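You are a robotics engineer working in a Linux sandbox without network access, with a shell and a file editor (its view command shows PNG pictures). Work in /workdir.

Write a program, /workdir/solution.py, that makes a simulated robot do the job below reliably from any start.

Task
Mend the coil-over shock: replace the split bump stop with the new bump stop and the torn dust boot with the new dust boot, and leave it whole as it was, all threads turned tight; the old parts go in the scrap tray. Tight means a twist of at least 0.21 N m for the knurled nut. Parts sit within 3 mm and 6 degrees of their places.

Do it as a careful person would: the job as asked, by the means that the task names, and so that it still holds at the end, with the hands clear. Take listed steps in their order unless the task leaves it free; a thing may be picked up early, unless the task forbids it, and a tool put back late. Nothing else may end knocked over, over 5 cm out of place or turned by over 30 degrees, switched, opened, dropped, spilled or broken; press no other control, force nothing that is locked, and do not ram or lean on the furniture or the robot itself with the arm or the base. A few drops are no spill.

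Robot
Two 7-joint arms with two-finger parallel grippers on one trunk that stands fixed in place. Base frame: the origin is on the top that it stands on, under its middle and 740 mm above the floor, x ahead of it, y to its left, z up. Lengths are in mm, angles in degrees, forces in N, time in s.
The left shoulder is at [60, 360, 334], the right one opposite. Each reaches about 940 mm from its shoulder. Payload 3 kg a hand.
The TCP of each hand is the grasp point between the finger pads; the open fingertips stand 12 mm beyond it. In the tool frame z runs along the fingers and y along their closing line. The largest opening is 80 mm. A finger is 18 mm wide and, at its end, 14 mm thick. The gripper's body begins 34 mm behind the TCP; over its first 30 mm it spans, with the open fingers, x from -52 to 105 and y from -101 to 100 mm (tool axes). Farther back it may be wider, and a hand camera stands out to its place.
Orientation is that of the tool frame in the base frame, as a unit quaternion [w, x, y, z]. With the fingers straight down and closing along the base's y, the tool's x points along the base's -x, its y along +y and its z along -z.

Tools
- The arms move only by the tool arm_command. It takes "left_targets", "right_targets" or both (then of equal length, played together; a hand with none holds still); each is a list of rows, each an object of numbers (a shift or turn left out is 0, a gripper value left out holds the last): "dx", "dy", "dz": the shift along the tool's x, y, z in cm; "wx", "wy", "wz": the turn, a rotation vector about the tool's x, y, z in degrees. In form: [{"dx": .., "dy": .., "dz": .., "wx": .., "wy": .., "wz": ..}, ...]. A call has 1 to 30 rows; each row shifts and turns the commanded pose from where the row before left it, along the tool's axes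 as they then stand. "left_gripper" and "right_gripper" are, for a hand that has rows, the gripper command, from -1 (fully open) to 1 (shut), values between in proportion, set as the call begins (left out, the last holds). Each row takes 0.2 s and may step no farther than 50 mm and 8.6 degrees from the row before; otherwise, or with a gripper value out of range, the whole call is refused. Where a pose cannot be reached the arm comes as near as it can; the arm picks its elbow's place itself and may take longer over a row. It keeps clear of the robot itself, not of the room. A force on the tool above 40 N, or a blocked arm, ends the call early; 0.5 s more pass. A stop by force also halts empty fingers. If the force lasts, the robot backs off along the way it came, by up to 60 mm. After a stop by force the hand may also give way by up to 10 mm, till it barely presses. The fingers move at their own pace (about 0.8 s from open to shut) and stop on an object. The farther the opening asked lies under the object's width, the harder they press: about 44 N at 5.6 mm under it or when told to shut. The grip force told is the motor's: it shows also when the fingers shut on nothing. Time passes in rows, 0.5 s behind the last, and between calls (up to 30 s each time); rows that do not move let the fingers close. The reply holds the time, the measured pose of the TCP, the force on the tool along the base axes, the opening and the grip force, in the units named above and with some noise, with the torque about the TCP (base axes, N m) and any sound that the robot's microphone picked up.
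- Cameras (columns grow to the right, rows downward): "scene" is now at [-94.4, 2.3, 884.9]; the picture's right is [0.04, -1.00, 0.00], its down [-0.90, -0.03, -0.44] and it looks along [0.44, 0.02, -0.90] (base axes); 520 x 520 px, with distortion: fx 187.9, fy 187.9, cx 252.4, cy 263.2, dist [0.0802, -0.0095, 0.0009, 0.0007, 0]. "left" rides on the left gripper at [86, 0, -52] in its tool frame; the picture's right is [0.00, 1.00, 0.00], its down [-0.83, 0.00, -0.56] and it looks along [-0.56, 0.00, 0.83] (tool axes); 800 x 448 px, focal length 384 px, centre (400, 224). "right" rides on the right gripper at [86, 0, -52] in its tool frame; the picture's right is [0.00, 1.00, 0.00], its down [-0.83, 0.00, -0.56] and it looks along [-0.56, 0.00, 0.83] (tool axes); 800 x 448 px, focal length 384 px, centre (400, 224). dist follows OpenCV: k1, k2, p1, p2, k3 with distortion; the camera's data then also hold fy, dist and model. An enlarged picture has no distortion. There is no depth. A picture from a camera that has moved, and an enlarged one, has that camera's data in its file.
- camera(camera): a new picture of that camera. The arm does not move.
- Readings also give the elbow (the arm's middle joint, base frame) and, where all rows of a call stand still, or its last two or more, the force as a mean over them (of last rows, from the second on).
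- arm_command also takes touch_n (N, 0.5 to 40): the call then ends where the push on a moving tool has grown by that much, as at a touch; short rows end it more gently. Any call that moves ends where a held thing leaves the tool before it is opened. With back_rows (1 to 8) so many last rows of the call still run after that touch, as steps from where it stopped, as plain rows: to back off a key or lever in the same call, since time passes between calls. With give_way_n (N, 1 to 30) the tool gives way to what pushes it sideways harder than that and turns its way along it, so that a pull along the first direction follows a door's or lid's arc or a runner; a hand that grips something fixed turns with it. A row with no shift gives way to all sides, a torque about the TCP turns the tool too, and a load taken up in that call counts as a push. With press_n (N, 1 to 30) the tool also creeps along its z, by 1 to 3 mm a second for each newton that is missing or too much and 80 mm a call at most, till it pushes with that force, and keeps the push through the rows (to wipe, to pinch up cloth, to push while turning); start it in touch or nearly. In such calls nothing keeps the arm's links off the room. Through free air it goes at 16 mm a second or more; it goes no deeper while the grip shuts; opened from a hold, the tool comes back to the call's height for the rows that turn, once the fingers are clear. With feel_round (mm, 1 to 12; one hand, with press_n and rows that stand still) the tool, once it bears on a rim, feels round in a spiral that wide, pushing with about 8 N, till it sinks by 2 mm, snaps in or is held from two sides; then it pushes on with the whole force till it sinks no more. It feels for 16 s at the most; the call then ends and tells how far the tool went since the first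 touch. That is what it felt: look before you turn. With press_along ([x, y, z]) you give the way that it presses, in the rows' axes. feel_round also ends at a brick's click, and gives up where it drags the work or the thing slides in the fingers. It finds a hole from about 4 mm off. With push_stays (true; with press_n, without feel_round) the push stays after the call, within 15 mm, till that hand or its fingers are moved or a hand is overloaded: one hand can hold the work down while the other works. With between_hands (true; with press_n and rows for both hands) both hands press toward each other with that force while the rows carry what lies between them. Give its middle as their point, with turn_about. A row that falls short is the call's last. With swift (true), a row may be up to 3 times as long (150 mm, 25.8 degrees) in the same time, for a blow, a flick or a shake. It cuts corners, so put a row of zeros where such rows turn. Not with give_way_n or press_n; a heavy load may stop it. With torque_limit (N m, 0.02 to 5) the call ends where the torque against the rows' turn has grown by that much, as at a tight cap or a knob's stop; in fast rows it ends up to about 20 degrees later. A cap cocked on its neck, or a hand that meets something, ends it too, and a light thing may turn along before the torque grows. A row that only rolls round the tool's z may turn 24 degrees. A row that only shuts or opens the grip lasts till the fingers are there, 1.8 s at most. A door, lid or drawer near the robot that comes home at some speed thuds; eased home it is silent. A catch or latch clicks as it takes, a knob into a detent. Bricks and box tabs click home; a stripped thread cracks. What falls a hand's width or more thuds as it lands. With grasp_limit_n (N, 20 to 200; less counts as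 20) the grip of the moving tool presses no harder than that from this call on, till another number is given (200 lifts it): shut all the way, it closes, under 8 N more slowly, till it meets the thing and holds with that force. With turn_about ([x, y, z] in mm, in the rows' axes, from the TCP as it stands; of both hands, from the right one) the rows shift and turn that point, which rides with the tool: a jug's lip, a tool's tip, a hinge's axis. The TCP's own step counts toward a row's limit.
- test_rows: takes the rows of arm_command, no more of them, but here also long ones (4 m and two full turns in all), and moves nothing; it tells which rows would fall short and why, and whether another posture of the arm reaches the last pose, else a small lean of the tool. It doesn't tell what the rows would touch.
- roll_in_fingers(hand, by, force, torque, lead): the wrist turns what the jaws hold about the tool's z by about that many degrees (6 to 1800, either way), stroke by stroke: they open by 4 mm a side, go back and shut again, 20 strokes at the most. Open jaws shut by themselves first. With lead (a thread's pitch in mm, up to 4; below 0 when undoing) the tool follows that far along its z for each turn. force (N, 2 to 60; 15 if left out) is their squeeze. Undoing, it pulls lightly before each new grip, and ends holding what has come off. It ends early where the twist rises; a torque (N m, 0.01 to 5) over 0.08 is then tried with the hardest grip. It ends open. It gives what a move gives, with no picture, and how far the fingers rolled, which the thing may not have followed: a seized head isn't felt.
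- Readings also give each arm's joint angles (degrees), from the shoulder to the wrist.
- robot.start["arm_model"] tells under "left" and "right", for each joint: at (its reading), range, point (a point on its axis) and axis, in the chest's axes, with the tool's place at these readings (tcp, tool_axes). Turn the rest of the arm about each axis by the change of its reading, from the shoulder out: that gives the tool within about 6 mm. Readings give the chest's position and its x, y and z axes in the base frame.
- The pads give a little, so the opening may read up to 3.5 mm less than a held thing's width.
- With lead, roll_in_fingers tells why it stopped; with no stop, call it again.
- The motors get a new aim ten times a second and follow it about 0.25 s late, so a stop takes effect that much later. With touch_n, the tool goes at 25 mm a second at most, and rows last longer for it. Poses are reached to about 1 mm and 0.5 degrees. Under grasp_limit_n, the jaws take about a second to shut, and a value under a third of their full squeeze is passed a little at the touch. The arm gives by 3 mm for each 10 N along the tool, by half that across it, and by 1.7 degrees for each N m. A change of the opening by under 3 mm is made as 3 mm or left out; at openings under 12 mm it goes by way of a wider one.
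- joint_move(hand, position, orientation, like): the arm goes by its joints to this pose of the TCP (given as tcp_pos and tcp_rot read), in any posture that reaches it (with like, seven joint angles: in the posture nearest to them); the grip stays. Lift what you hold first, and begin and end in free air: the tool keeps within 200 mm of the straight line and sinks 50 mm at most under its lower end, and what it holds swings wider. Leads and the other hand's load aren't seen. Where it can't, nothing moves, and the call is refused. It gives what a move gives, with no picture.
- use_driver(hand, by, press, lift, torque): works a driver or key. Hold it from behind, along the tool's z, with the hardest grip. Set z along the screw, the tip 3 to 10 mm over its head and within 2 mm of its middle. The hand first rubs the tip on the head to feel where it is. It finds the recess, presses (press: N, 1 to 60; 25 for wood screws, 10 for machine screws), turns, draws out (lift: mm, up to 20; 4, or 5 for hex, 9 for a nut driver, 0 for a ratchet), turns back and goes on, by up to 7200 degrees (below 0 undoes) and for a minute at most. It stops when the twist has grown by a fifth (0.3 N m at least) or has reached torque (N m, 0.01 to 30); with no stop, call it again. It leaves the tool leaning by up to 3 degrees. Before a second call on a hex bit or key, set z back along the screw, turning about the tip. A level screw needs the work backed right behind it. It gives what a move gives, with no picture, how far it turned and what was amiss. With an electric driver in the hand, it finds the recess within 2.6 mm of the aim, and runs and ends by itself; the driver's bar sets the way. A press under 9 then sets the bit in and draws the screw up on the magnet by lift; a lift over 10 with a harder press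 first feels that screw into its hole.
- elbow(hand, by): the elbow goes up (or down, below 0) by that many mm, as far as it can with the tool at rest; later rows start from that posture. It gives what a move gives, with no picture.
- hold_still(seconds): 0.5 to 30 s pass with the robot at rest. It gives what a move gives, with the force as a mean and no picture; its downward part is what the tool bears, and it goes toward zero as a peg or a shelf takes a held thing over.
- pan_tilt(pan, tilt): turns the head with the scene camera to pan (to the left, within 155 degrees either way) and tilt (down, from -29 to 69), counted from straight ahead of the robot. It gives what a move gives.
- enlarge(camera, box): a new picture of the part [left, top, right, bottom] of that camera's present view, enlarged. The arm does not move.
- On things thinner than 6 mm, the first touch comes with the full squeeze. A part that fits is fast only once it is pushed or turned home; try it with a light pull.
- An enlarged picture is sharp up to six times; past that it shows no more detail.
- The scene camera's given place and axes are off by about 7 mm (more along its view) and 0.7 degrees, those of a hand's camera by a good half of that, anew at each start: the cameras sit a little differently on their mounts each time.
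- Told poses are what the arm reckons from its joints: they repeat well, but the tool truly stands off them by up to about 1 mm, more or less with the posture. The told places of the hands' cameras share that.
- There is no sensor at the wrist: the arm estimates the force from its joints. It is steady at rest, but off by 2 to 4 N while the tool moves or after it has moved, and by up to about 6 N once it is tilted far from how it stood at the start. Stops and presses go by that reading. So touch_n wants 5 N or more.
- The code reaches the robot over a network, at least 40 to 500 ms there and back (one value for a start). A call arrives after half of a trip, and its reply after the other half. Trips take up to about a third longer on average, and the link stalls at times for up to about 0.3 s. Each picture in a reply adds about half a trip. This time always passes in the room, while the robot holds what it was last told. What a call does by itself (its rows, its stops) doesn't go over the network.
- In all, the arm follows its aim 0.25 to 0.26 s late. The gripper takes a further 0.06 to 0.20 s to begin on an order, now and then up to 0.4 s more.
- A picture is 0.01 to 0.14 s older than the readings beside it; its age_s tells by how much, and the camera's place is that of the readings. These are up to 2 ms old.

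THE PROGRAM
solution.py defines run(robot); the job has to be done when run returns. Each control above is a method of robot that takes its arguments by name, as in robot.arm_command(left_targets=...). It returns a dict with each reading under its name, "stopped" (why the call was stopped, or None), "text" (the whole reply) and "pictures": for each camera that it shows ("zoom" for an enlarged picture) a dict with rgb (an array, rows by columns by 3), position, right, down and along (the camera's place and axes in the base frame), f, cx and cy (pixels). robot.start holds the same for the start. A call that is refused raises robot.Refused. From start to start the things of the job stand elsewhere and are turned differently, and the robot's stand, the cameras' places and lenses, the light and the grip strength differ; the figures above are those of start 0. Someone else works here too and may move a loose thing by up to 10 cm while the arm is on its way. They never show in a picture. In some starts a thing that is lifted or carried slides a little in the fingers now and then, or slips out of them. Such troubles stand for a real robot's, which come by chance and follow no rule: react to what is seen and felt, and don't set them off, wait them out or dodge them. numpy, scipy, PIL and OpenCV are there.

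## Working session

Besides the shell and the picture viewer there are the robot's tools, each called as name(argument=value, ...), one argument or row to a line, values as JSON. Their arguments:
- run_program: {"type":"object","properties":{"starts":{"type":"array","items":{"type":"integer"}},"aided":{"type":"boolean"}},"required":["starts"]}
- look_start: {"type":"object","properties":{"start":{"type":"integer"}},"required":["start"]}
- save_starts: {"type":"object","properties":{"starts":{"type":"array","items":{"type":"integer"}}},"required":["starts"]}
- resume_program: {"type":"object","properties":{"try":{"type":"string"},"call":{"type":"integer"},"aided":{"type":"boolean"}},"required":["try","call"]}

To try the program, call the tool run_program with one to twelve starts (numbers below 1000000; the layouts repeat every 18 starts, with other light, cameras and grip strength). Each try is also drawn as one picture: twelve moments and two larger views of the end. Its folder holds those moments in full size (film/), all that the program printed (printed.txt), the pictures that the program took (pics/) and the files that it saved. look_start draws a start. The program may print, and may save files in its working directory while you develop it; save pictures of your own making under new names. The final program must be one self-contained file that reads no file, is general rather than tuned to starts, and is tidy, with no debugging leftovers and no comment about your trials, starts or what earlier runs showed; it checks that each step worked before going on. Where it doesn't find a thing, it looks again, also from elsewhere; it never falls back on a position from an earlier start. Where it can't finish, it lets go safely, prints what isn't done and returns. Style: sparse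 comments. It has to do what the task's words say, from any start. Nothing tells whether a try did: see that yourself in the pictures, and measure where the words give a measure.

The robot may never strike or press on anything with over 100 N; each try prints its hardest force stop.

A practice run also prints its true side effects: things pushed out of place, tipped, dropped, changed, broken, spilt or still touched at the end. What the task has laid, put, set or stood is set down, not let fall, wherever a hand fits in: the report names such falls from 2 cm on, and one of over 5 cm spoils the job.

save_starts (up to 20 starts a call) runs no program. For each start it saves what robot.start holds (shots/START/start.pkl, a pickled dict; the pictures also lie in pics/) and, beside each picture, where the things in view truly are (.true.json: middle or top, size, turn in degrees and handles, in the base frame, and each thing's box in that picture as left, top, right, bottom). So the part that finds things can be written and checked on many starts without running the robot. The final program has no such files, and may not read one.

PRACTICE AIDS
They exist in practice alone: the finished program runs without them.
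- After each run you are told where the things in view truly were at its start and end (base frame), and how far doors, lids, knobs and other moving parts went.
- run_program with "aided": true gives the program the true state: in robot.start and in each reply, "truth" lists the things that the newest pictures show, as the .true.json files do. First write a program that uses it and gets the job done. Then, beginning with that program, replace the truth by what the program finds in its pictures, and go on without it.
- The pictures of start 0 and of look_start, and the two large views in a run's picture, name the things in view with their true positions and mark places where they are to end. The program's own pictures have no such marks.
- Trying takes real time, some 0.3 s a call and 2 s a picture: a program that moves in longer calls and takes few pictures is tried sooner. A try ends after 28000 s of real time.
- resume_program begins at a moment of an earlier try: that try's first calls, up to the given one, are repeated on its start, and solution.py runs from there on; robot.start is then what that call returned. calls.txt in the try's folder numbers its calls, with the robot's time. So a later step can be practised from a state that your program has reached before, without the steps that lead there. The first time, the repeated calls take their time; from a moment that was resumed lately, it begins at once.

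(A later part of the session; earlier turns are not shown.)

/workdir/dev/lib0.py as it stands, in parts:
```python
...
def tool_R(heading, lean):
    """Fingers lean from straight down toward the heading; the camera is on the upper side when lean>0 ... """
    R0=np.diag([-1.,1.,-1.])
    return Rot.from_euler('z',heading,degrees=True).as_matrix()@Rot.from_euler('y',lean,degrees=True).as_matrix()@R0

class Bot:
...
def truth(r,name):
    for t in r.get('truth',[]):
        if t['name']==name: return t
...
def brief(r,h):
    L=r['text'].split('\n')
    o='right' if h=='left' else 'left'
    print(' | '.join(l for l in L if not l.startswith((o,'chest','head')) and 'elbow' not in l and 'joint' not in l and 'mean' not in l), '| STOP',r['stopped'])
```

```bash
cd /workdir; head -c 1500 runs/018_start0/printed.txt; tail -1 runs/018_start0/calls.txt
```

```text
back 470.4 [280.0, -49.4, 200.0] F [-0.7, 0.4, 1.9] M [0.01, -0.07, 0.06] w 29.4 23.9 j7 118.3 [280.0, -50.0, 196.0] -103.0 0 
first 474.9 [280.0, -49.6, 198.5] F [-3.1, -0.1, 3.6] M [0.05, 0.07, 0.0] w 29.1 22.4 j7 -193.9 [280.0, -50.0, 195.0] -57.0 0 
 open 479.2 [280.5, -50.0, 197.8] F [0.3, 0.6, -0.8] M [-0.18, 0.08, -0.1] w 40.0 0.1 j7 109.0 [280.0, -50.0, 195.0] -57.0 0 
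 grip 480.7 [280.3, -49.7, 197.7] F [0.4, -0.6, -0.9] M [0.14, 0.07, -0.08] w 29.4 22.2 j7 108.4 [280.0, -50.0, 195.0] -57.0 0 
turn 482.3 [280.4, -50.2, 197.5] F [-0.7, -0.2, -1.4] M [-0.09, -0.09, 0.03] w 29.4 22.0 j7 49.6 [280.0, -50.0, 195.0] -116.0 0 stopped in row 3 (left hand): the torque grew by the amount asked; the commanded pose is now the mea
real 27.673218727111816
205 482.3 s arm_command
```

```bash
cd /workdir; cat > dev/e1.py <<'E'
def run(robot):
    t0=time.time()
    b=Bot(robot); h='left'
    key="left joints allow a turn about the tool's z of"
    def rep(tag,r):
        n=truth(r,'knurled nut')
        print(tag,r['t'],r['left_tcp_pos'],'F',r['left_contact_force'],'Mz',r['left_moment'][2],'w',r['left_width'],r['left_gripper_force'],'j7',r['left_joint angles'][6],n['centre'][2],n['yaw'],(r['stopped'] or '')[:60])
    r=robot.start
    for i in range(10):
        a=r[key][1]; n=int(np.ceil(abs(a+8)/24))
        r=robot.arm_command(left_targets=[{'dx':0}]*2+[{'wz':(a+8)/n}]*n,left_gripper=0.0)
        a=r[key][0]; n=int(np.ceil(abs(a-8)/24))
        r=robot.arm_command(left_targets=[{'dx':0}],left_gripper=1,grasp_limit_n=25)
        r=robot.arm_command(left_targets=[{'wz':(a-8)/n,'dz':0.15*(a-8)/n/360}]*n,torque_limit=0.25); rep('turn',r)
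        if r['stopped']: break
    print('real',time.time()-t0)
    r=robot.arm_command(left_targets=[{'dx':0}],left_gripper=0.0); rep('open',r)
    r=robot.roll_in_fingers(hand=h,by=120,lead=1.5,force=20,torque=0.4); brief(r,h); rep('roll',r)
    r=robot.roll_in_fingers(hand=h,by=120,lead=1.5,force=20,torque=0.4); brief(r,h); rep('roll',r)
    print('real',time.time()-t0)
E
cat dev/lib0.py dev/e1.py > solution.py
```

```text
(no output)
```

resume_program(
  try="018_start0",
  call=205,
  aided=true,
)

```text
start 0: the program ran to its end; ended at 548 s after 9 calls; force stops 0; side effects: none; picture: runs/019_start0/film.png
truly, at the start (base frame, mm): new bump stop middle [294.0, -146.0, 13.0], turned 115.0 degrees; new dust boot middle [152.0, -3.0, 44.0], turned -106.0 degrees; coil spring middle [280.0, -50.0, 114.0], turned -90.0 degrees; spring top cap middle [280.0, -50.0, 169.0], turned -90.0 degrees; knurled nut middle [280.0, -50.0, 188.0], turned -90.0 degrees; torn dust boot middle [280.0, -50.0, 106.0], turned -90.0 degrees; w scrap top [242.0, 172.0, 4.0], turned -52.0 degrees; leaflet middle [517.0, -319.0, 133.0], turned -98.0 degrees
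truly, at the end (base frame, mm): new dust boot middle [280.0, -50.0, 106.0], turned -110.0 degrees; coil spring middle [280.0, -50.0, 114.0], turned -90.0 degrees; spring top cap middle [280.0, -51.0, 169.0], turned -90.0 degrees; knurled nut middle [280.0, -50.0, 191.0], turned 135.0 degrees; split bump stop middle [256.0, 155.0, 17.0], turned -69.0 degrees; torn dust boot middle [218.0, 205.0, 48.0], turned -70.0 degrees; w scrap top [242.0, 172.0, 4.0], turned -52.0 degrees; scrap tray middle [242.0, 172.0, 18.0], turned -52.0 degrees; leaflet middle [517.0, -319.0, 133.0], turned -98.0 degrees
turn 489.5 [279.9, -49.9, 196.1] F [-4.5, -0.6, 0.9] Mz 0.06 w 29.5 22.2 j7 -200.2 194.0 -68.0 
turn 500.4 [279.8, -49.6, 195.1] F [-1.2, -0.3, 0.2] Mz -0.07 w 30.4 21.8 j7 -163.8 192.0 16.0 stopped in row 13 (left hand): the torque grew by the amount
real 21.98076295852661
open 501.5 [279.8, -49.5, 195.1] F [-0.3, 0.0, 0.0] Mz -0.08 w 40.5 0.1 j7 -163.8 192.0 16.0 
t: 524.5 | left_tcp_pos: [279.9, -49.8, 193.9] | left_tcp_rot: [-0.002, 0.925, -0.381, 0.001] | left_contact_force: [-1.2, 0.9, -1.1] | left_moment: [-0.16, -0.15, -0.06] | left_width: 47.5 | left_gripper_force: 0.0 | fingers rolled: 120.0 | strokes: 2 | STOP None
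roll 524.5 [279.9, -49.8, 193.9] F [-1.2, 0.9, -1.1] Mz -0.06 w 47.5 0.0 j7 -163.6 192.0 -104.0 
t: 547.8 | left_tcp_pos: [279.8, -49.9, 192.8] | left_tcp_rot: [-0.003, 0.924, -0.383, 0.0] | left_contact_force: [-1.0, 0.0, -0.2] | left_moment: [-0.01, -0.05, 0.01] | left_width: 47.5 | left_gripper_force: 0.1 | fingers rolled: 120.0 | strokes: 2 | STOP None
roll 547.8 [279.8, -49.9, 192.8] F [-1.0, 0.0, -0.2] Mz 0.01 w 47.5 0.1 j7 -163.6 191.0 135.0 
real 73.50600695610046
```

```bash
cd /workdir; head -c 1000 runs/019_start0/printed.txt; tail -5 runs/019_start0/calls.txt
```

```text
turn 489.5 [279.9, -49.9, 196.1] F [-4.5, -0.6, 0.9] Mz 0.06 w 29.5 22.2 j7 -200.2 194.0 -68.0 
turn 500.4 [279.8, -49.6, 195.1] F [-1.2, -0.3, 0.2] Mz -0.07 w 30.4 21.8 j7 -163.8 192.0 16.0 stopped in row 13 (left hand): the torque grew by the amount
real 21.98076295852661
open 501.5 [279.8, -49.5, 195.1] F [-0.3, 0.0, 0.0] Mz -0.08 w 40.5 0.1 j7 -163.8 192.0 16.0 
t: 524.5 | left_tcp_pos: [279.9, -49.8, 193.9] | left_tcp_rot: [-0.002, 0.925, -0.381, 0.001] | left_contact_force: [-1.2, 0.9, -1.1] | left_moment: [-0.16, -0.15, -0.06] | left_width: 47.5 | left_gripper_force: 0.0 | fingers rolled: 120.0 | strokes: 2 | STOP None
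roll 524.5 [279.9, -49.8, 193.9] F [-1.2, 0.9, -1.1] Mz -0.06 w 47.5 0.0 j7 -163.6 192.0 -104.0 
t: 547.8 | left_tcp_pos: [279.8, -49.9, 192.8] | left_tcp_rot: [-0.003, 0.924, -0.383, 0.0] | left_contact_force: [-1.0, 0.0, -0.2] | left_moment: [-0.01, -0.05, 0.01] | left_width: 47.5 | left_gripper_force: 0.1 | fingers rolled: 120.0 | strokes: 2 | STOP None
roll 54210 495.2 s arm_command
211 500.4 s arm_command
212 501.5 s arm_command
213 524.5 s roll_in_fingers
214 547.8 s roll_in_fingers
```

```bash
cd /workdir; cat > dev/e1.py <<'E'
def run(robot):
    t0=time.time()
    b=Bot(robot); h='left'
    key="left joints allow a turn about the tool's z of"
    def rep(tag,r):
        n=truth(r,'knurled nut')
        print(tag,r['t'],r['left_tcp_pos'],'F',r['left_contact_force'],'Mz',r['left_moment'][2],'w',r['left_width'],r['left_gripper_force'],'j7',r['left_joint angles'][6],n['centre'][2],n['yaw'],(r['stopped'] or '')[:60])
    r=robot.arm_command(left_targets=[{'dz':-0.15}])
    for i in range(6):
        a=r[key][1]; n=int(np.ceil(abs(a+8)/24))
        r=robot.arm_command(left_targets=[{'dx':0}]*2+[{'wz':(a+8)/n}]*n,left_gripper=0.0)
        a=r[key][0]; n=int(np.ceil(abs(a-8)/20))
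        r=robot.arm_command(left_targets=[{'dx':0}],left_gripper=1,grasp_limit_n=20); rep('grip',r)
        r=robot.arm_command(left_targets=[{'wz':(a-8)/n,'dz':0.15*(a-8)/n/360}]*n,torque_limit=0.3); rep('turn',r)
        if r['stopped'] and truth(r,'knurled nut')['centre'][2]<188.5: break
    print('real',time.time()-t0)
    r=robot.arm_command(left_targets=[{'dx':0}],left_gripper=0.0); rep('open',r)
    r=robot.roll_in_fingers(hand=h,by=120,lead=1.5,force=20,torque=0.4); brief(r,h); rep('roll',r)
    r=robot.arm_command(left_targets=[{'dx':0}],left_gripper=1,grasp_limit_n=60); rep('grip',r)
    for i in range(6):
        r=robot.arm_command(left_targets=[{'wz':0.6}]); rep('t',r)
    print('real',time.time()-t0)
E
cat dev/lib0.py dev/e1.py > solution.py
```

```text
(no output)
```

resume_program(
  try="019_start0",
  call=214,
  aided=true,
)

```text
start 0: the program ran to its end; ended at 616 s after 22 calls; force stops 0; side effects: w strut nut is still touched; picture: runs/020_start0/film.png
truly, at the start (base frame, mm): new bump stop middle [294.0, -146.0, 13.0], turned 115.0 degrees; new dust boot middle [152.0, -3.0, 44.0], turned -106.0 degrees; coil spring middle [280.0, -50.0, 114.0], turned -90.0 degrees; spring top cap middle [280.0, -50.0, 169.0], turned -90.0 degrees; knurled nut middle [280.0, -50.0, 188.0], turned -90.0 degrees; torn dust boot middle [280.0, -50.0, 106.0], turned -90.0 degrees; w scrap top [242.0, 172.0, 4.0], turned -52.0 degrees; leaflet middle [517.0, -319.0, 133.0], turned -98.0 degrees
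truly, at the end (base frame, mm): new dust boot middle [280.0, -50.0, 106.0], turned -111.0 degrees; coil spring middle [280.0, -50.0, 114.0], turned -90.0 degrees; spring top cap middle [280.0, -50.0, 169.0], turned -91.0 degrees; knurled nut middle [280.0, -50.0, 187.0], turned 137.0 degrees; split bump stop middle [256.0, 155.0, 17.0], turned -69.0 degrees; torn dust boot middle [218.0, 205.0, 48.0], turned -70.0 degrees; w scrap top [242.0, 172.0, 4.0], turned -52.0 degrees; scrap tray middle [242.0, 172.0, 18.0], turned -52.0 degrees; leaflet middle [517.0, -319.0, 133.0], turned -98.0 degrees
grip 554.1 [280.0, -49.5, 194.7] F [-0.1, -0.8, -1.5] Mz 0.01 w 30.0 17.1 j7 108.1 191.0 135.0 
turn 558.0 [279.8, -49.6, 193.5] F [0.2, -0.7, 0.2] Mz 0.0 w 30.0 16.5 j7 -193.8 190.0 -167.0 
grip 563.4 [280.2, -49.6, 193.2] F [-1.3, -0.9, -1.1] Mz 0.07 w 30.0 16.6 j7 108.5 190.0 -167.0 
turn 567.3 [280.0, -49.5, 191.8] F [0.9, 0.2, -1.8] Mz -0.15 w 30.0 16.9 j7 -193.7 189.0 -109.0 
grip 572.9 [280.2, -49.8, 191.4] F [-0.7, -0.4, 0.3] Mz -0.05 w 30.2 17.3 j7 108.5 189.0 -109.0 
turn 578.9 [279.9, -49.9, 190.2] F [-0.5, 0.4, -1.3] Mz -0.05 w 30.2 17.5 j7 -193.6 188.0 -52.0 
grip 584.5 [280.0, -49.9, 189.9] F [-1.0, -0.6, -0.2] Mz 0.02 w 30.0 17.2 j7 108.5 188.0 -52.0 
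turn 587.2 [279.8, -49.9, 189.3] F [-0.6, -2.4, -0.9] Mz -0.05 w 30.4 19.0 j7 -60.8 187.0 150.0 stopped in row 11 (left hand): the torque grew by the amount
real 59.77997541427612
open 588.5 [279.8, -49.9, 189.2] F [-0.5, -1.8, -0.9] Mz -0.08 w 40.5 0.0 j7 -60.9 187.0 150.0 
t: 609.0 | left_tcp_pos: [276.9, -47.7, 189.8] | left_tcp_rot: [-0.002, 0.951, -0.309, 0.002] | left_contact_force: [-0.5, -0.2, -0.6] | left_moment: [-0.03, -0.05, 0.06] | left_width: 46.8 | left_gripper_force: 0.0 | fingers rolled: 120.0 | strokes: 3 | STOP None
roll 609.0 [276.9, -47.7, 189.8] F [-0.5, -0.2, -0.6] Mz 0.06 w 46.8 0.0 j7 -154.3 187.0 137.0 
grip 610.6 [277.0, -47.7, 189.9] F [-0.3, 0.2, 0.4] Mz 0.29 w 29.4 43.8 j7 -154.1 187.0 137.0 
t 611.5 [276.9, -47.7, 189.9] F [-0.8, -0.9, -0.5] Mz 0.37 w 29.4 44.1 j7 -154.3 187.0 137.0 
t 612.4 [276.9, -47.7, 190.0] F [-1.0, -0.5, -0.6] Mz 0.28 w 29.4 43.7 j7 -154.7 187.0 137.0 
t 613.4 [276.9, -47.6, 190.0] F [-0.9, -0.8, -0.7] Mz 0.51 w 29.4 43.8 j7 -155.4 187.0 137.0 
t 614.2 [276.9, -47.6, 190.0] F [-0.6, -0.5, -0.4] Mz 0.51 w 29.4 44.4 j7 -156.1 187.0 137.0 
t 615.1 [277.0, -47.5, 190.0] F [-1.0, -0.3, -0.3] Mz 0.24 w 29.5 43.8 j7 -156.8 187.0 137.0 
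t 616.0 [277.0, -47.5, 190.0] F [-1.0, -0.8, -0.4] Mz 0.19 w 29.5 43.7 j7 -157.5 187.0 137.0 
real 146.3204185962677
```

```bash
cd /workdir; head -c 1200 runs/020_start0/printed.txt; tail -1 runs/020_start0/calls.txt
```

```text
grip 554.1 [280.0, -49.5, 194.7] F [-0.1, -0.8, -1.5] Mz 0.01 w 30.0 17.1 j7 108.1 191.0 135.0 
turn 558.0 [279.8, -49.6, 193.5] F [0.2, -0.7, 0.2] Mz 0.0 w 30.0 16.5 j7 -193.8 190.0 -167.0 
grip 563.4 [280.2, -49.6, 193.2] F [-1.3, -0.9, -1.1] Mz 0.07 w 30.0 16.6 j7 108.5 190.0 -167.0 
turn 567.3 [280.0, -49.5, 191.8] F [0.9, 0.2, -1.8] Mz -0.15 w 30.0 16.9 j7 -193.7 189.0 -109.0 
grip 572.9 [280.2, -49.8, 191.4] F [-0.7, -0.4, 0.3] Mz -0.05 w 30.2 17.3 j7 108.5 189.0 -109.0 
turn 578.9 [279.9, -49.9, 190.2] F [-0.5, 0.4, -1.3] Mz -0.05 w 30.2 17.5 j7 -193.6 188.0 -52.0 
grip 584.5 [280.0, -49.9, 189.9] F [-1.0, -0.6, -0.2] Mz 0.02 w 30.0 17.2 j7 108.5 188.0 -52.0 
turn 587.2 [279.8, -49.9, 189.3] F [-0.6, -2.4, -0.9] Mz -0.05 w 30.4 19.0 j7 -60.8 187.0 150.0 stopped in row 11 (left hand): the torque grew by the amount
real 59.77997541427612
open 588.5 [279.8, -49.9, 189.2] F [-0.5, -1.8, -0.9] Mz -0.08 w 40.5 0.0 j7 -60.9 187.0 150.0 
t: 609.0 | left_tcp_pos: [276.9, -47.7, 189.8] | left_tcp_rot: [-0.002, 0.951, -0.309, 0.002] | left_contact_force: [-0.5, -0.2, -0.6] | left_moment: [-0.03, -0.05, 0.06] | left_width: 46.8 | left_gripper_force: 0.0 | fingers rolled: 120.0 | strokes236 616.0 s arm_command
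```

```bash
cd /workdir; grep -n "588.5" runs/020_start0/calls.txt; cat > dev/e1.py <<'E'
def run(robot):
    t0=time.time()
    def rep(tag,r):
        n=truth(r,'knurled nut')
        print(tag,r['left_tcp_pos'][:2],'Mz',r['left_moment'][2],'w',r['left_width'],r['left_gripper_force'],'j7',r['left_joint angles'][6],n['yaw'],(r['stopped'] or '')[:30])
    r=robot.arm_command(left_targets=[{'dz':-0.15,'wz':0},{'wz':-20}]); rep('up',r)
    r=robot.arm_command(left_targets=[{'wz':5}]); rep('free',r)
    r=robot.arm_command(left_targets=[{'dx':0}],left_gripper=1,grasp_limit_n=200); rep('grip',r)
    for i in range(12):
        r=robot.arm_command(left_targets=[{'wz':1.5}]*2); rep('t',r)
    for i in range(3):
        r=robot.hold_still(seconds=0.5); rep('h',r)
    print([k for k in r if 'mean' in k])
    for i in range(12):
        r=robot.arm_command(left_targets=[{'wz':-1.5}]*2); rep('u',r)
    print('real',time.time()-t0)
E
cat dev/lib0.py dev/e1.py > solution.py
```

```text
228:228 588.5 s arm_command
```

resume_program(
  try="020_start0",
  call=228,
  aided=true,
)

```text
start 0: the program ran to its end; ended at 624 s after 30 calls; force stops 0; side effects: w strut nut is still touched; picture: runs/021_start0/film.png
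truly, at the start (base frame, mm): new bump stop middle [294.0, -146.0, 13.0], turned 115.0 degrees; new dust boot middle [152.0, -3.0, 44.0], turned -106.0 degrees; coil spring middle [280.0, -50.0, 114.0], turned -90.0 degrees; spring top cap middle [280.0, -50.0, 169.0], turned -90.0 degrees; knurled nut middle [280.0, -50.0, 188.0], turned -90.0 degrees; torn dust boot middle [280.0, -50.0, 106.0], turned -90.0 degrees; w scrap top [242.0, 172.0, 4.0], turned -52.0 degrees; leaflet middle [517.0, -319.0, 133.0], turned -98.0 degrees
truly, at the end (base frame, mm): new dust boot middle [280.0, -50.0, 106.0], turned -111.0 degrees; coil spring middle [280.0, -50.0, 114.0], turned -90.0 degrees; spring top cap middle [280.0, -50.0, 169.0], turned -90.0 degrees; knurled nut middle [280.0, -50.0, 187.0], turned 145.0 degrees; split bump stop middle [256.0, 155.0, 17.0], turned -69.0 degrees; torn dust boot middle [218.0, 205.0, 48.0], turned -70.0 degrees; w scrap top [242.0, 172.0, 4.0], turned -52.0 degrees; scrap tray middle [242.0, 172.0, 18.0], turned -52.0 degrees; leaflet middle [517.0, -319.0, 133.0], turned -98.0 degrees
up [279.4, -50.0] Mz 0.02 w 40.5 0.2 j7 -40.7 150.0 
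free [279.5, -50.0] Mz 0.02 w 40.5 0.2 j7 -46.0 150.0 
grip [279.7, -50.0] Mz 0.0 w 28.8 44.3 j7 -45.9 150.0 
t [279.6, -50.0] Mz 0.19 w 28.8 43.6 j7 -48.5 147.0 
t [279.6, -50.0] Mz 0.17 w 28.8 43.7 j7 -51.3 145.0 
t [279.6, -50.0] Mz 0.38 w 28.8 44.4 j7 -54.7 141.0 
t [279.6, -50.0] Mz 0.54 w 28.8 44.5 j7 -57.7 139.0 
t [279.6, -50.0] Mz 0.27 w 28.8 44.9 j7 -60.6 136.0 
t [279.6, -50.0] Mz 0.44 w 28.8 44.2 j7 -63.4 133.0 
t [279.5, -50.0] Mz 0.48 w 28.8 44.5 j7 -66.4 131.0 
t [279.6, -49.9] Mz 0.42 w 29.1 44.4 j7 -69.3 129.0 
t [279.4, -50.1] Mz 0.46 w 29.3 43.9 j7 -72.5 129.0 
t [279.6, -49.9] Mz 0.47 w 29.5 44.2 j7 -75.6 129.0 
t [279.3, -50.2] Mz 0.37 w 29.5 43.8 j7 -78.6 129.0 
t [279.5, -50.0] Mz 0.3 w 29.5 43.5 j7 -81.9 129.0 
h [279.5, -50.0] Mz 0.14 w 29.5 43.8 j7 -82.1 129.0 
h [279.5, -50.0] Mz 0.06 w 29.5 43.7 j7 -82.2 129.0 
h [279.5, -50.0] Mz 0.06 w 29.5 44.1 j7 -82.2 129.0 
['left_mean force', 'right_mean force']
u [279.2, -50.2] Mz -0.28 w 29.5 44.3 j7 -80.2 129.0 
u [279.2, -50.3] Mz -0.31 w 29.5 43.7 j7 -77.0 129.0 
u [279.1, -50.5] Mz -0.18 w 29.4 43.8 j7 -73.1 129.0 
u [279.1, -50.5] Mz -0.19 w 29.1 44.2 j7 -70.2 129.0 
u [279.2, -50.5] Mz -0.18 w 28.8 44.3 j7 -67.2 129.0 
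u [279.5, -50.0] Mz -0.33 w 28.8 44.1 j7 -64.9 129.0 
u [279.7, -49.8] Mz -0.55 w 28.8 43.9 j7 -62.0 131.0 
u [279.7, -49.9] Mz -0.32 w 28.8 43.6 j7 -58.9 133.0 
u [279.7, -49.9] Mz -0.39 w 28.8 44.3 j7 -55.7 137.0 
u [279.7, -49.9] Mz -0.25 w 28.8 44.4 j7 -52.8 139.0 
u [279.6, -50.1] Mz -0.4 w 28.8 44.0 j7 -49.6 141.0 
u [279.6, -50.1] Mz -0.43 w 28.8 44.9 j7 -46.5 145.0 
real 151.0838921070099
```

```bash
cd /workdir
cat > dev/v0.py <<'E'
import numpy as np, cv2, json, glob
from scipy.spatial.transform import Rotation as Rot
from scipy.optimize import least_squares
def load(f):
    d={k:(np.array(v) if isinstance(v,list) else v) for k,v in json.load(open(f[:-4]+'.json')).items()}
    d['rgb']=cv2.imread(f)[:,:,::-1].copy(); d['file']=f; return d
def cam(pic,c):
    R=np.c_[pic['right'],pic['down'],pic['along']]
    return pic['position']+R@c[:3], R@Rot.from_rotvec(np.radians(c[3:6])).as_matrix()
def proj(pic,c,P):
    p,R=cam(pic,c); d=(np.asarray(P,float)-p)@R
    return d[...,:2]/d[...,2:]*pic['f']+[pic['cx'],pic['cy']]
def ray(pic,c,uv):
    p,R=cam(pic,c); uv=np.asarray(uv,float)
    d=np.concatenate([(uv-[pic['cx'],pic['cy']])/pic['f'],np.ones(uv.shape[:-1]+(1,))],-1)@R.T
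    return p,d
def onz(pic,c,uv,z):
    p,d=ray(pic,c,uv); return p+d*((z-p[2])/d[...,2:])
def bolts(pic):
    im=cv2.GaussianBlur(pic['rgb'].astype(np.float32),(0,0),0.7)+8
    blue=im[...,2]/im[...,0]
    m=(blue>1.6).astype(np.uint8)
    cs,hi=cv2.findContours(m,cv2.RETR_CCOMP,cv2.CHAIN_APPROX_NONE)
    out=[]
    for c,h in zip(cs,hi[0] if hi is not None else []):
        if h[3]<0: continue
        A=cv2.contourArea(c)
        if A<30: continue
        M=cv2.moments(c); uv=np.array([M['m10'],M['m01']])/M['m00']
        if A/(np.pi*cv2.minEnclosingCircle(c)[1]**2)<0.6: continue
        out.append((uv,A))
    return out
E
cat > /tmp/t3.py <<'E'
import sys; sys.path.insert(0,'/workdir/dev')
from v0 import *
np.set_printoptions(suppress=True,precision=2,linewidth=200)
S=np.array([280,-50,0.])
for h in ('left','right'):
  obs=[]
  for f in sorted(glob.glob(f'runs/0*_start0/pics/*_{h}.png')):
    if '000_' in f: continue
    pic=load(f)
    for uv,A in bolts(pic):
        P=onz(pic,np.zeros(6),uv,10)-S
        if 25<abs(P[0])<48 and 38<abs(P[1])<62: obs.append((pic,uv,np.sign(P[:2])))
  print(h,len(obs))
  if h=='right' and len(obs)<8: continue
  def res(x):
    r=[proj(p,x[:6],S+[x[6]+s[0]*x[8],x[7]+s[1]*x[9],x[10]])-uv for p,uv,s in obs]
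    return np.r_[np.ravel(r),x[:3]/4*.3,x[3:6]/.4*.3]
  o=least_squares(res,np.r_[np.zeros(8),35,50,10],loss='soft_l1',f_scale=.5)
  print(o.x,np.sqrt(np.mean(o.fun**2)),np.median(abs(o.fun)))
  print(np.sqrt(np.diag(np.linalg.inv(o.jac.T@o.jac)))*.4)
E
python3 /tmp/t3.py
```

```text
left 84
[ 1.57 -0.47  6.38 -0.4  -0.31 -0.4  -0.26 -0.8  33.06 48.05 13.22] 0.2618389685524239 0.1708407538565666
[0.19 0.18 0.16 0.04 0.04 0.03 0.07 0.07 0.04 0.04 0.18]
right 14
[-0.12  0.14 -0.22  0.09  0.29 -0.14 -6.19 -3.07 33.07 48.02 11.16] 0.23252432343935556 0.10980815977609382
[5.33 5.33 5.25 0.1  0.12 0.11 5.37 5.35 0.1  0.12 5.24]
```

```bash
cd /workdir; ls; ls dev; cat dev/lib0.py; cat dev/kin.py; cat dev/v0.py; cat dev/mont.py; ls runs
```

```text
dev
pics
runs
shots
solution.py
start0
e1.py
gam.py
kin.py
lib0.py
mont.py
v0.py
import numpy as np, cv2, time
from scipy.spatial.transform import Rotation as Rot

def quat_to_R(q): return Rot.from_quat([q[1],q[2],q[3],q[0]]).as_matrix()
def R_to_quat(R):
    x,y,z,w=Rot.from_matrix(R).as_quat(); return [float(w),float(x),float(y),float(z)]
def tool_R(heading, lean):
    """Fingers lean from straight down toward the heading; the camera is on the upper side when lean>0 ... """
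    R0=np.diag([-1.,1.,-1.])
    return Rot.from_euler('z',heading,degrees=True).as_matrix()@Rot.from_euler('y',lean,degrees=True).as_matrix()@R0

class Bot:
    def __init__(s,robot):
        s.r=robot; s.last=robot.start; s.cmd={}
    def pose(s,h):
        return np.array(s.last[h+'_tcp_pos'],float), quat_to_R(s.last[h+'_tcp_rot'])
    def call(s,name,**k):
        r=getattr(s.r,name)(**k)
        if 'left_tcp_pos' in r and 'right_tcp_pos' in r: s.last=r
        else:
            s.last=dict(s.last); s.last.update(r)
        return r
    def rows(s,h,p,R=None,step=40,astep=8,start=None):
        p0,R0=start or s.pose(h)
        if R is None: R=R0
        p=np.array(p,float)
        rv=Rot.from_matrix(R0.T@R).as_rotvec()
        n=max(1,int(np.ceil(np.linalg.norm(p-p0)/step)),int(np.ceil(np.degrees(np.linalg.norm(rv))/astep)))
        rows=[]
        for i in range(n):
            Ri=R0@Rot.from_rotvec(rv*i/n).as_matrix()
            d=Ri.T@(p-p0)/n/10; w=np.degrees(rv)/n
            rows.append(dict(dx=d[0],dy=d[1],dz=d[2],wx=w[0],wy=w[1],wz=w[2]))
        return [{k:float(v) for k,v in r.items()} for r in rows]
    def move(s,h,p,R=None,step=40,astep=8,grip=None,still=0,quiet=False,**k):
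        if h not in s.cmd: s.cmd[h]=s.pose(h)
        p=np.array(p,float); p0,R0=s.cmd[h]
        if R is None: R=R0
        rows=s.rows(h,p,R,step,astep,start=s.cmd[h])+[{'dx':0}]*still
        if grip is not None: k[h+'_gripper']=grip
        for i in range(0,len(rows),30):
            r=s.call('arm_command',**{h+'_targets':rows[i:i+30]},**k)
            if r['stopped']: break
        q,Rq=s.pose(h)
        if r['stopped'] and "row's line" in r['stopped']:
            u=(p-p0)/np.linalg.norm(p-p0); s.cmd[h]=(p0+u*((q-p0)@u),R)
        elif r['stopped'] or 'press_n' in k or 'give_way_n' in k: s.cmd[h]=(q,Rq)
        else: s.cmd[h]=(p+0.35*(q-p),Rot.from_rotvec(0.35*Rot.from_matrix(Rq@R.T).as_rotvec()).as_matrix()@R)
        if not quiet: print('move',h,np.round(p,1),'->',q,'F',r[h+'_contact_force'],'w',r[h+'_width'],(r['stopped'] or '')[:60])
        return r
    def jmove(s,h,p,R,**k):
        r=s.call('joint_move',hand=h,position=[float(v) for v in p],orientation=R_to_quat(R),**k)
        s.cmd[h]=(np.array(p,float),R)
        print('jmove',h,np.round(p,1),'->',r[h+'_tcp_pos'],r[h+'_joint angles'],r['stopped'])
        return r
    def grip(s,h,width,**k):
        g=float(np.clip(1-width/40,-1,1))
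        r=s.call('arm_command',**{h+'_targets':[{'dx':0}],h+'_gripper':g},**k)
        print('grip',h,width,'->',r[h+'_width'],r[h+'_gripper_force'],r[h+'_contact_force'],r['stopped'])
        return r
def project(pic,P):
    d=np.asarray(P,float)-pic['position']
    z=d@pic['along']
    return np.stack([pic['cx']+pic['f']*(d@pic['right'])/z, pic['cy']+pic['f']*(d@pic['down'])/z],-1)
def zoom_at(b,cam,pic,P,half):
    u,v=project(pic,P)
    H,W=pic['rgb'].shape[:2]
    hw=half*W/H
    return b.r.enlarge(camera=cam,box=[int(max(0,u-hw)),int(max(0,v-half)),int(min(W,u+hw)),int(min(H,v+half))])
def truth(r,name):
    for t in r.get('truth',[]):
        if t['name']==name: return t
def show(r,*names):
    for t in r.get('truth',[]):
        if not names or any(n in t['name'] for n in names): print('   T',t['name'],t.get('centre'),t.get('yaw'),t.get('tilt'),t.get('foot_top_z'))
def brief(r,h):
    L=r['text'].split('\n')
    o='right' if h=='left' else 'left'
    print(' | '.join(l for l in L if not l.startswith((o,'chest','head')) and 'elbow' not in l and 'joint' not in l and 'mean' not in l), '| STOP',r['stopped'])
import numpy as np
from scipy.spatial.transform import Rotation as Rot
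class Kin:
    def __init__(s,m,chest):
        s.at=np.array(m['at']); s.lim=np.array(m['range']); s.pt=np.array(m['point'])+chest
        s.ax=np.array(m['axis']); s.ax/=np.linalg.norm(s.ax,axis=1)[:,None]
        s.tcp=np.array(m['tcp'])+chest; s.R=np.array(m['tool_axes']).T
        u,_,vt=np.linalg.svd(s.R); s.R=u@vt
    def fk(s,q):
        Rs=Rot.from_rotvec(s.ax*np.radians(np.asarray(q)-s.at)[:,None]).as_matrix()
        R=np.eye(3); t=np.zeros(3); P=[];A=[]
        for i in range(7):
            P.append(R@s.pt[i]+t); A.append(R@s.ax[i])
            t=t+R@(s.pt[i]-Rs[i]@s.pt[i]); R=R@Rs[i]
        return R@s.tcp+t, R@s.R, np.array(P), np.array(A)
    def ik(s,p,R,q0,iters=60,pull=0.3,qref=None):
        q=np.array(q0,float); mid=s.lim.mean(1); half=(s.lim[:,1]-s.lim[:,0])/2
        for it in range(iters):
            pc,Rc,P,A=s.fk(q)
            e=np.r_[(p-pc)/300,Rot.from_matrix(R@Rc.T).as_rotvec()]
            J=np.r_[np.cross(A,pc-P).T/300,A.T]
            Jp=J.T@np.linalg.inv(J@J.T+1e-3*np.eye(6))
            u=(q-mid)/half
            g=-u**5*pull if it<iters-8 else 0*u
            dq=Jp@e+(np.eye(7)-np.linalg.pinv(J)@J)@g
            n=np.abs(dq).max()
            if n>0.4: dq*=0.4/n
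            q=np.clip(q+np.degrees(dq),s.lim[:,0],s.lim[:,1])
        pc,Rc,P,A=s.fk(q)
        err=np.linalg.norm(p-pc)+np.degrees(Rot.from_matrix(R@Rc.T).magnitude())
        return q,err,np.minimum(q-s.lim[:,0],s.lim[:,1]-q).min(),P
import numpy as np, cv2, json, glob
from scipy.spatial.transform import Rotation as Rot
from scipy.optimize import least_squares
def load(f):
    d={k:(np.array(v) if isinstance(v,list) else v) for k,v in json.load(open(f[:-4]+'.json')).items()}
    d['rgb']=cv2.imread(f)[:,:,::-1].copy(); d['file']=f; return d
def cam(pic,c):
    R=np.c_[pic['right'],pic['down'],pic['along']]
    return pic['position']+R@c[:3], R@Rot.from_rotvec(np.radians(c[3:6])).as_matrix()
def proj(pic,c,P):
    p,R=cam(pic,c); d=(np.asarray(P,float)-p)@R
    return d[...,:2]/d[...,2:]*pic['f']+[pic['cx'],pic['cy']]
def ray(pic,c,uv):
    p,R=cam(pic,c); uv=np.asarray(uv,float)
    d=np.concatenate([(uv-[pic['cx'],pic['cy']])/pic['f'],np.ones(uv.shape[:-1]+(1,))],-1)@R.T
    return p,d
def onz(pic,c,uv,z):
    p,d=ray(pic,c,uv); return p+d*((z-p[2])/d[...,2:])
def bolts(pic):
    im=cv2.GaussianBlur(pic['rgb'].astype(np.float32),(0,0),0.7)+8
    blue=im[...,2]/im[...,0]
    m=(blue>1.6).astype(np.uint8)
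    cs,hi=cv2.findContours(m,cv2.RETR_CCOMP,cv2.CHAIN_APPROX_NONE)
    out=[]
    for c,h in zip(cs,hi[0] if hi is not None else []):
        if h[3]<0: continue
        A=cv2.contourArea(c)
        if A<30: continue
        M=cv2.moments(c); uv=np.array([M['m10'],M['m01']])/M['m00']
        if A/(np.pi*cv2.minEnclosingCircle(c)[1]**2)<0.6: continue
        out.append((uv,A))
    return out
import sys,cv2,numpy as np
out=sys.argv[1]; cols=int(sys.argv[2]); sc=float(sys.argv[3])
ims=[cv2.imread(f) for f in sys.argv[4:]]
ims=[cv2.resize(i,None,fx=sc,fy=sc,interpolation=cv2.INTER_AREA if sc<1 else cv2.INTER_CUBIC) for i in ims]
H=max(i.shape[0] for i in ims);W=max(i.shape[1] for i in ims)
rows=-(-len(ims)//cols)
M=np.zeros((rows*H,cols*W,3),np.uint8)
for k,(i,f) in enumerate(zip(ims,sys.argv[4:])):
    r,c=divmod(k,cols); M[r*H:r*H+i.shape[0],c*W:c*W+i.shape[1]]=i
    cv2.putText(M,f.split('/')[-1][:-4],(c*W+3,r*H+12),0,0.4,(0,255,0),1)
cv2.imwrite(out,M)
002_start1
003_start0
004_start0
005_start0
006_start0
007_start0
008_start0
009_start0
010_start0
011_start0
012_start0
013_start0
014_start0
015_start0
016_start0
017_start0
018_start0
019_start0
020_start0
021_start0
```

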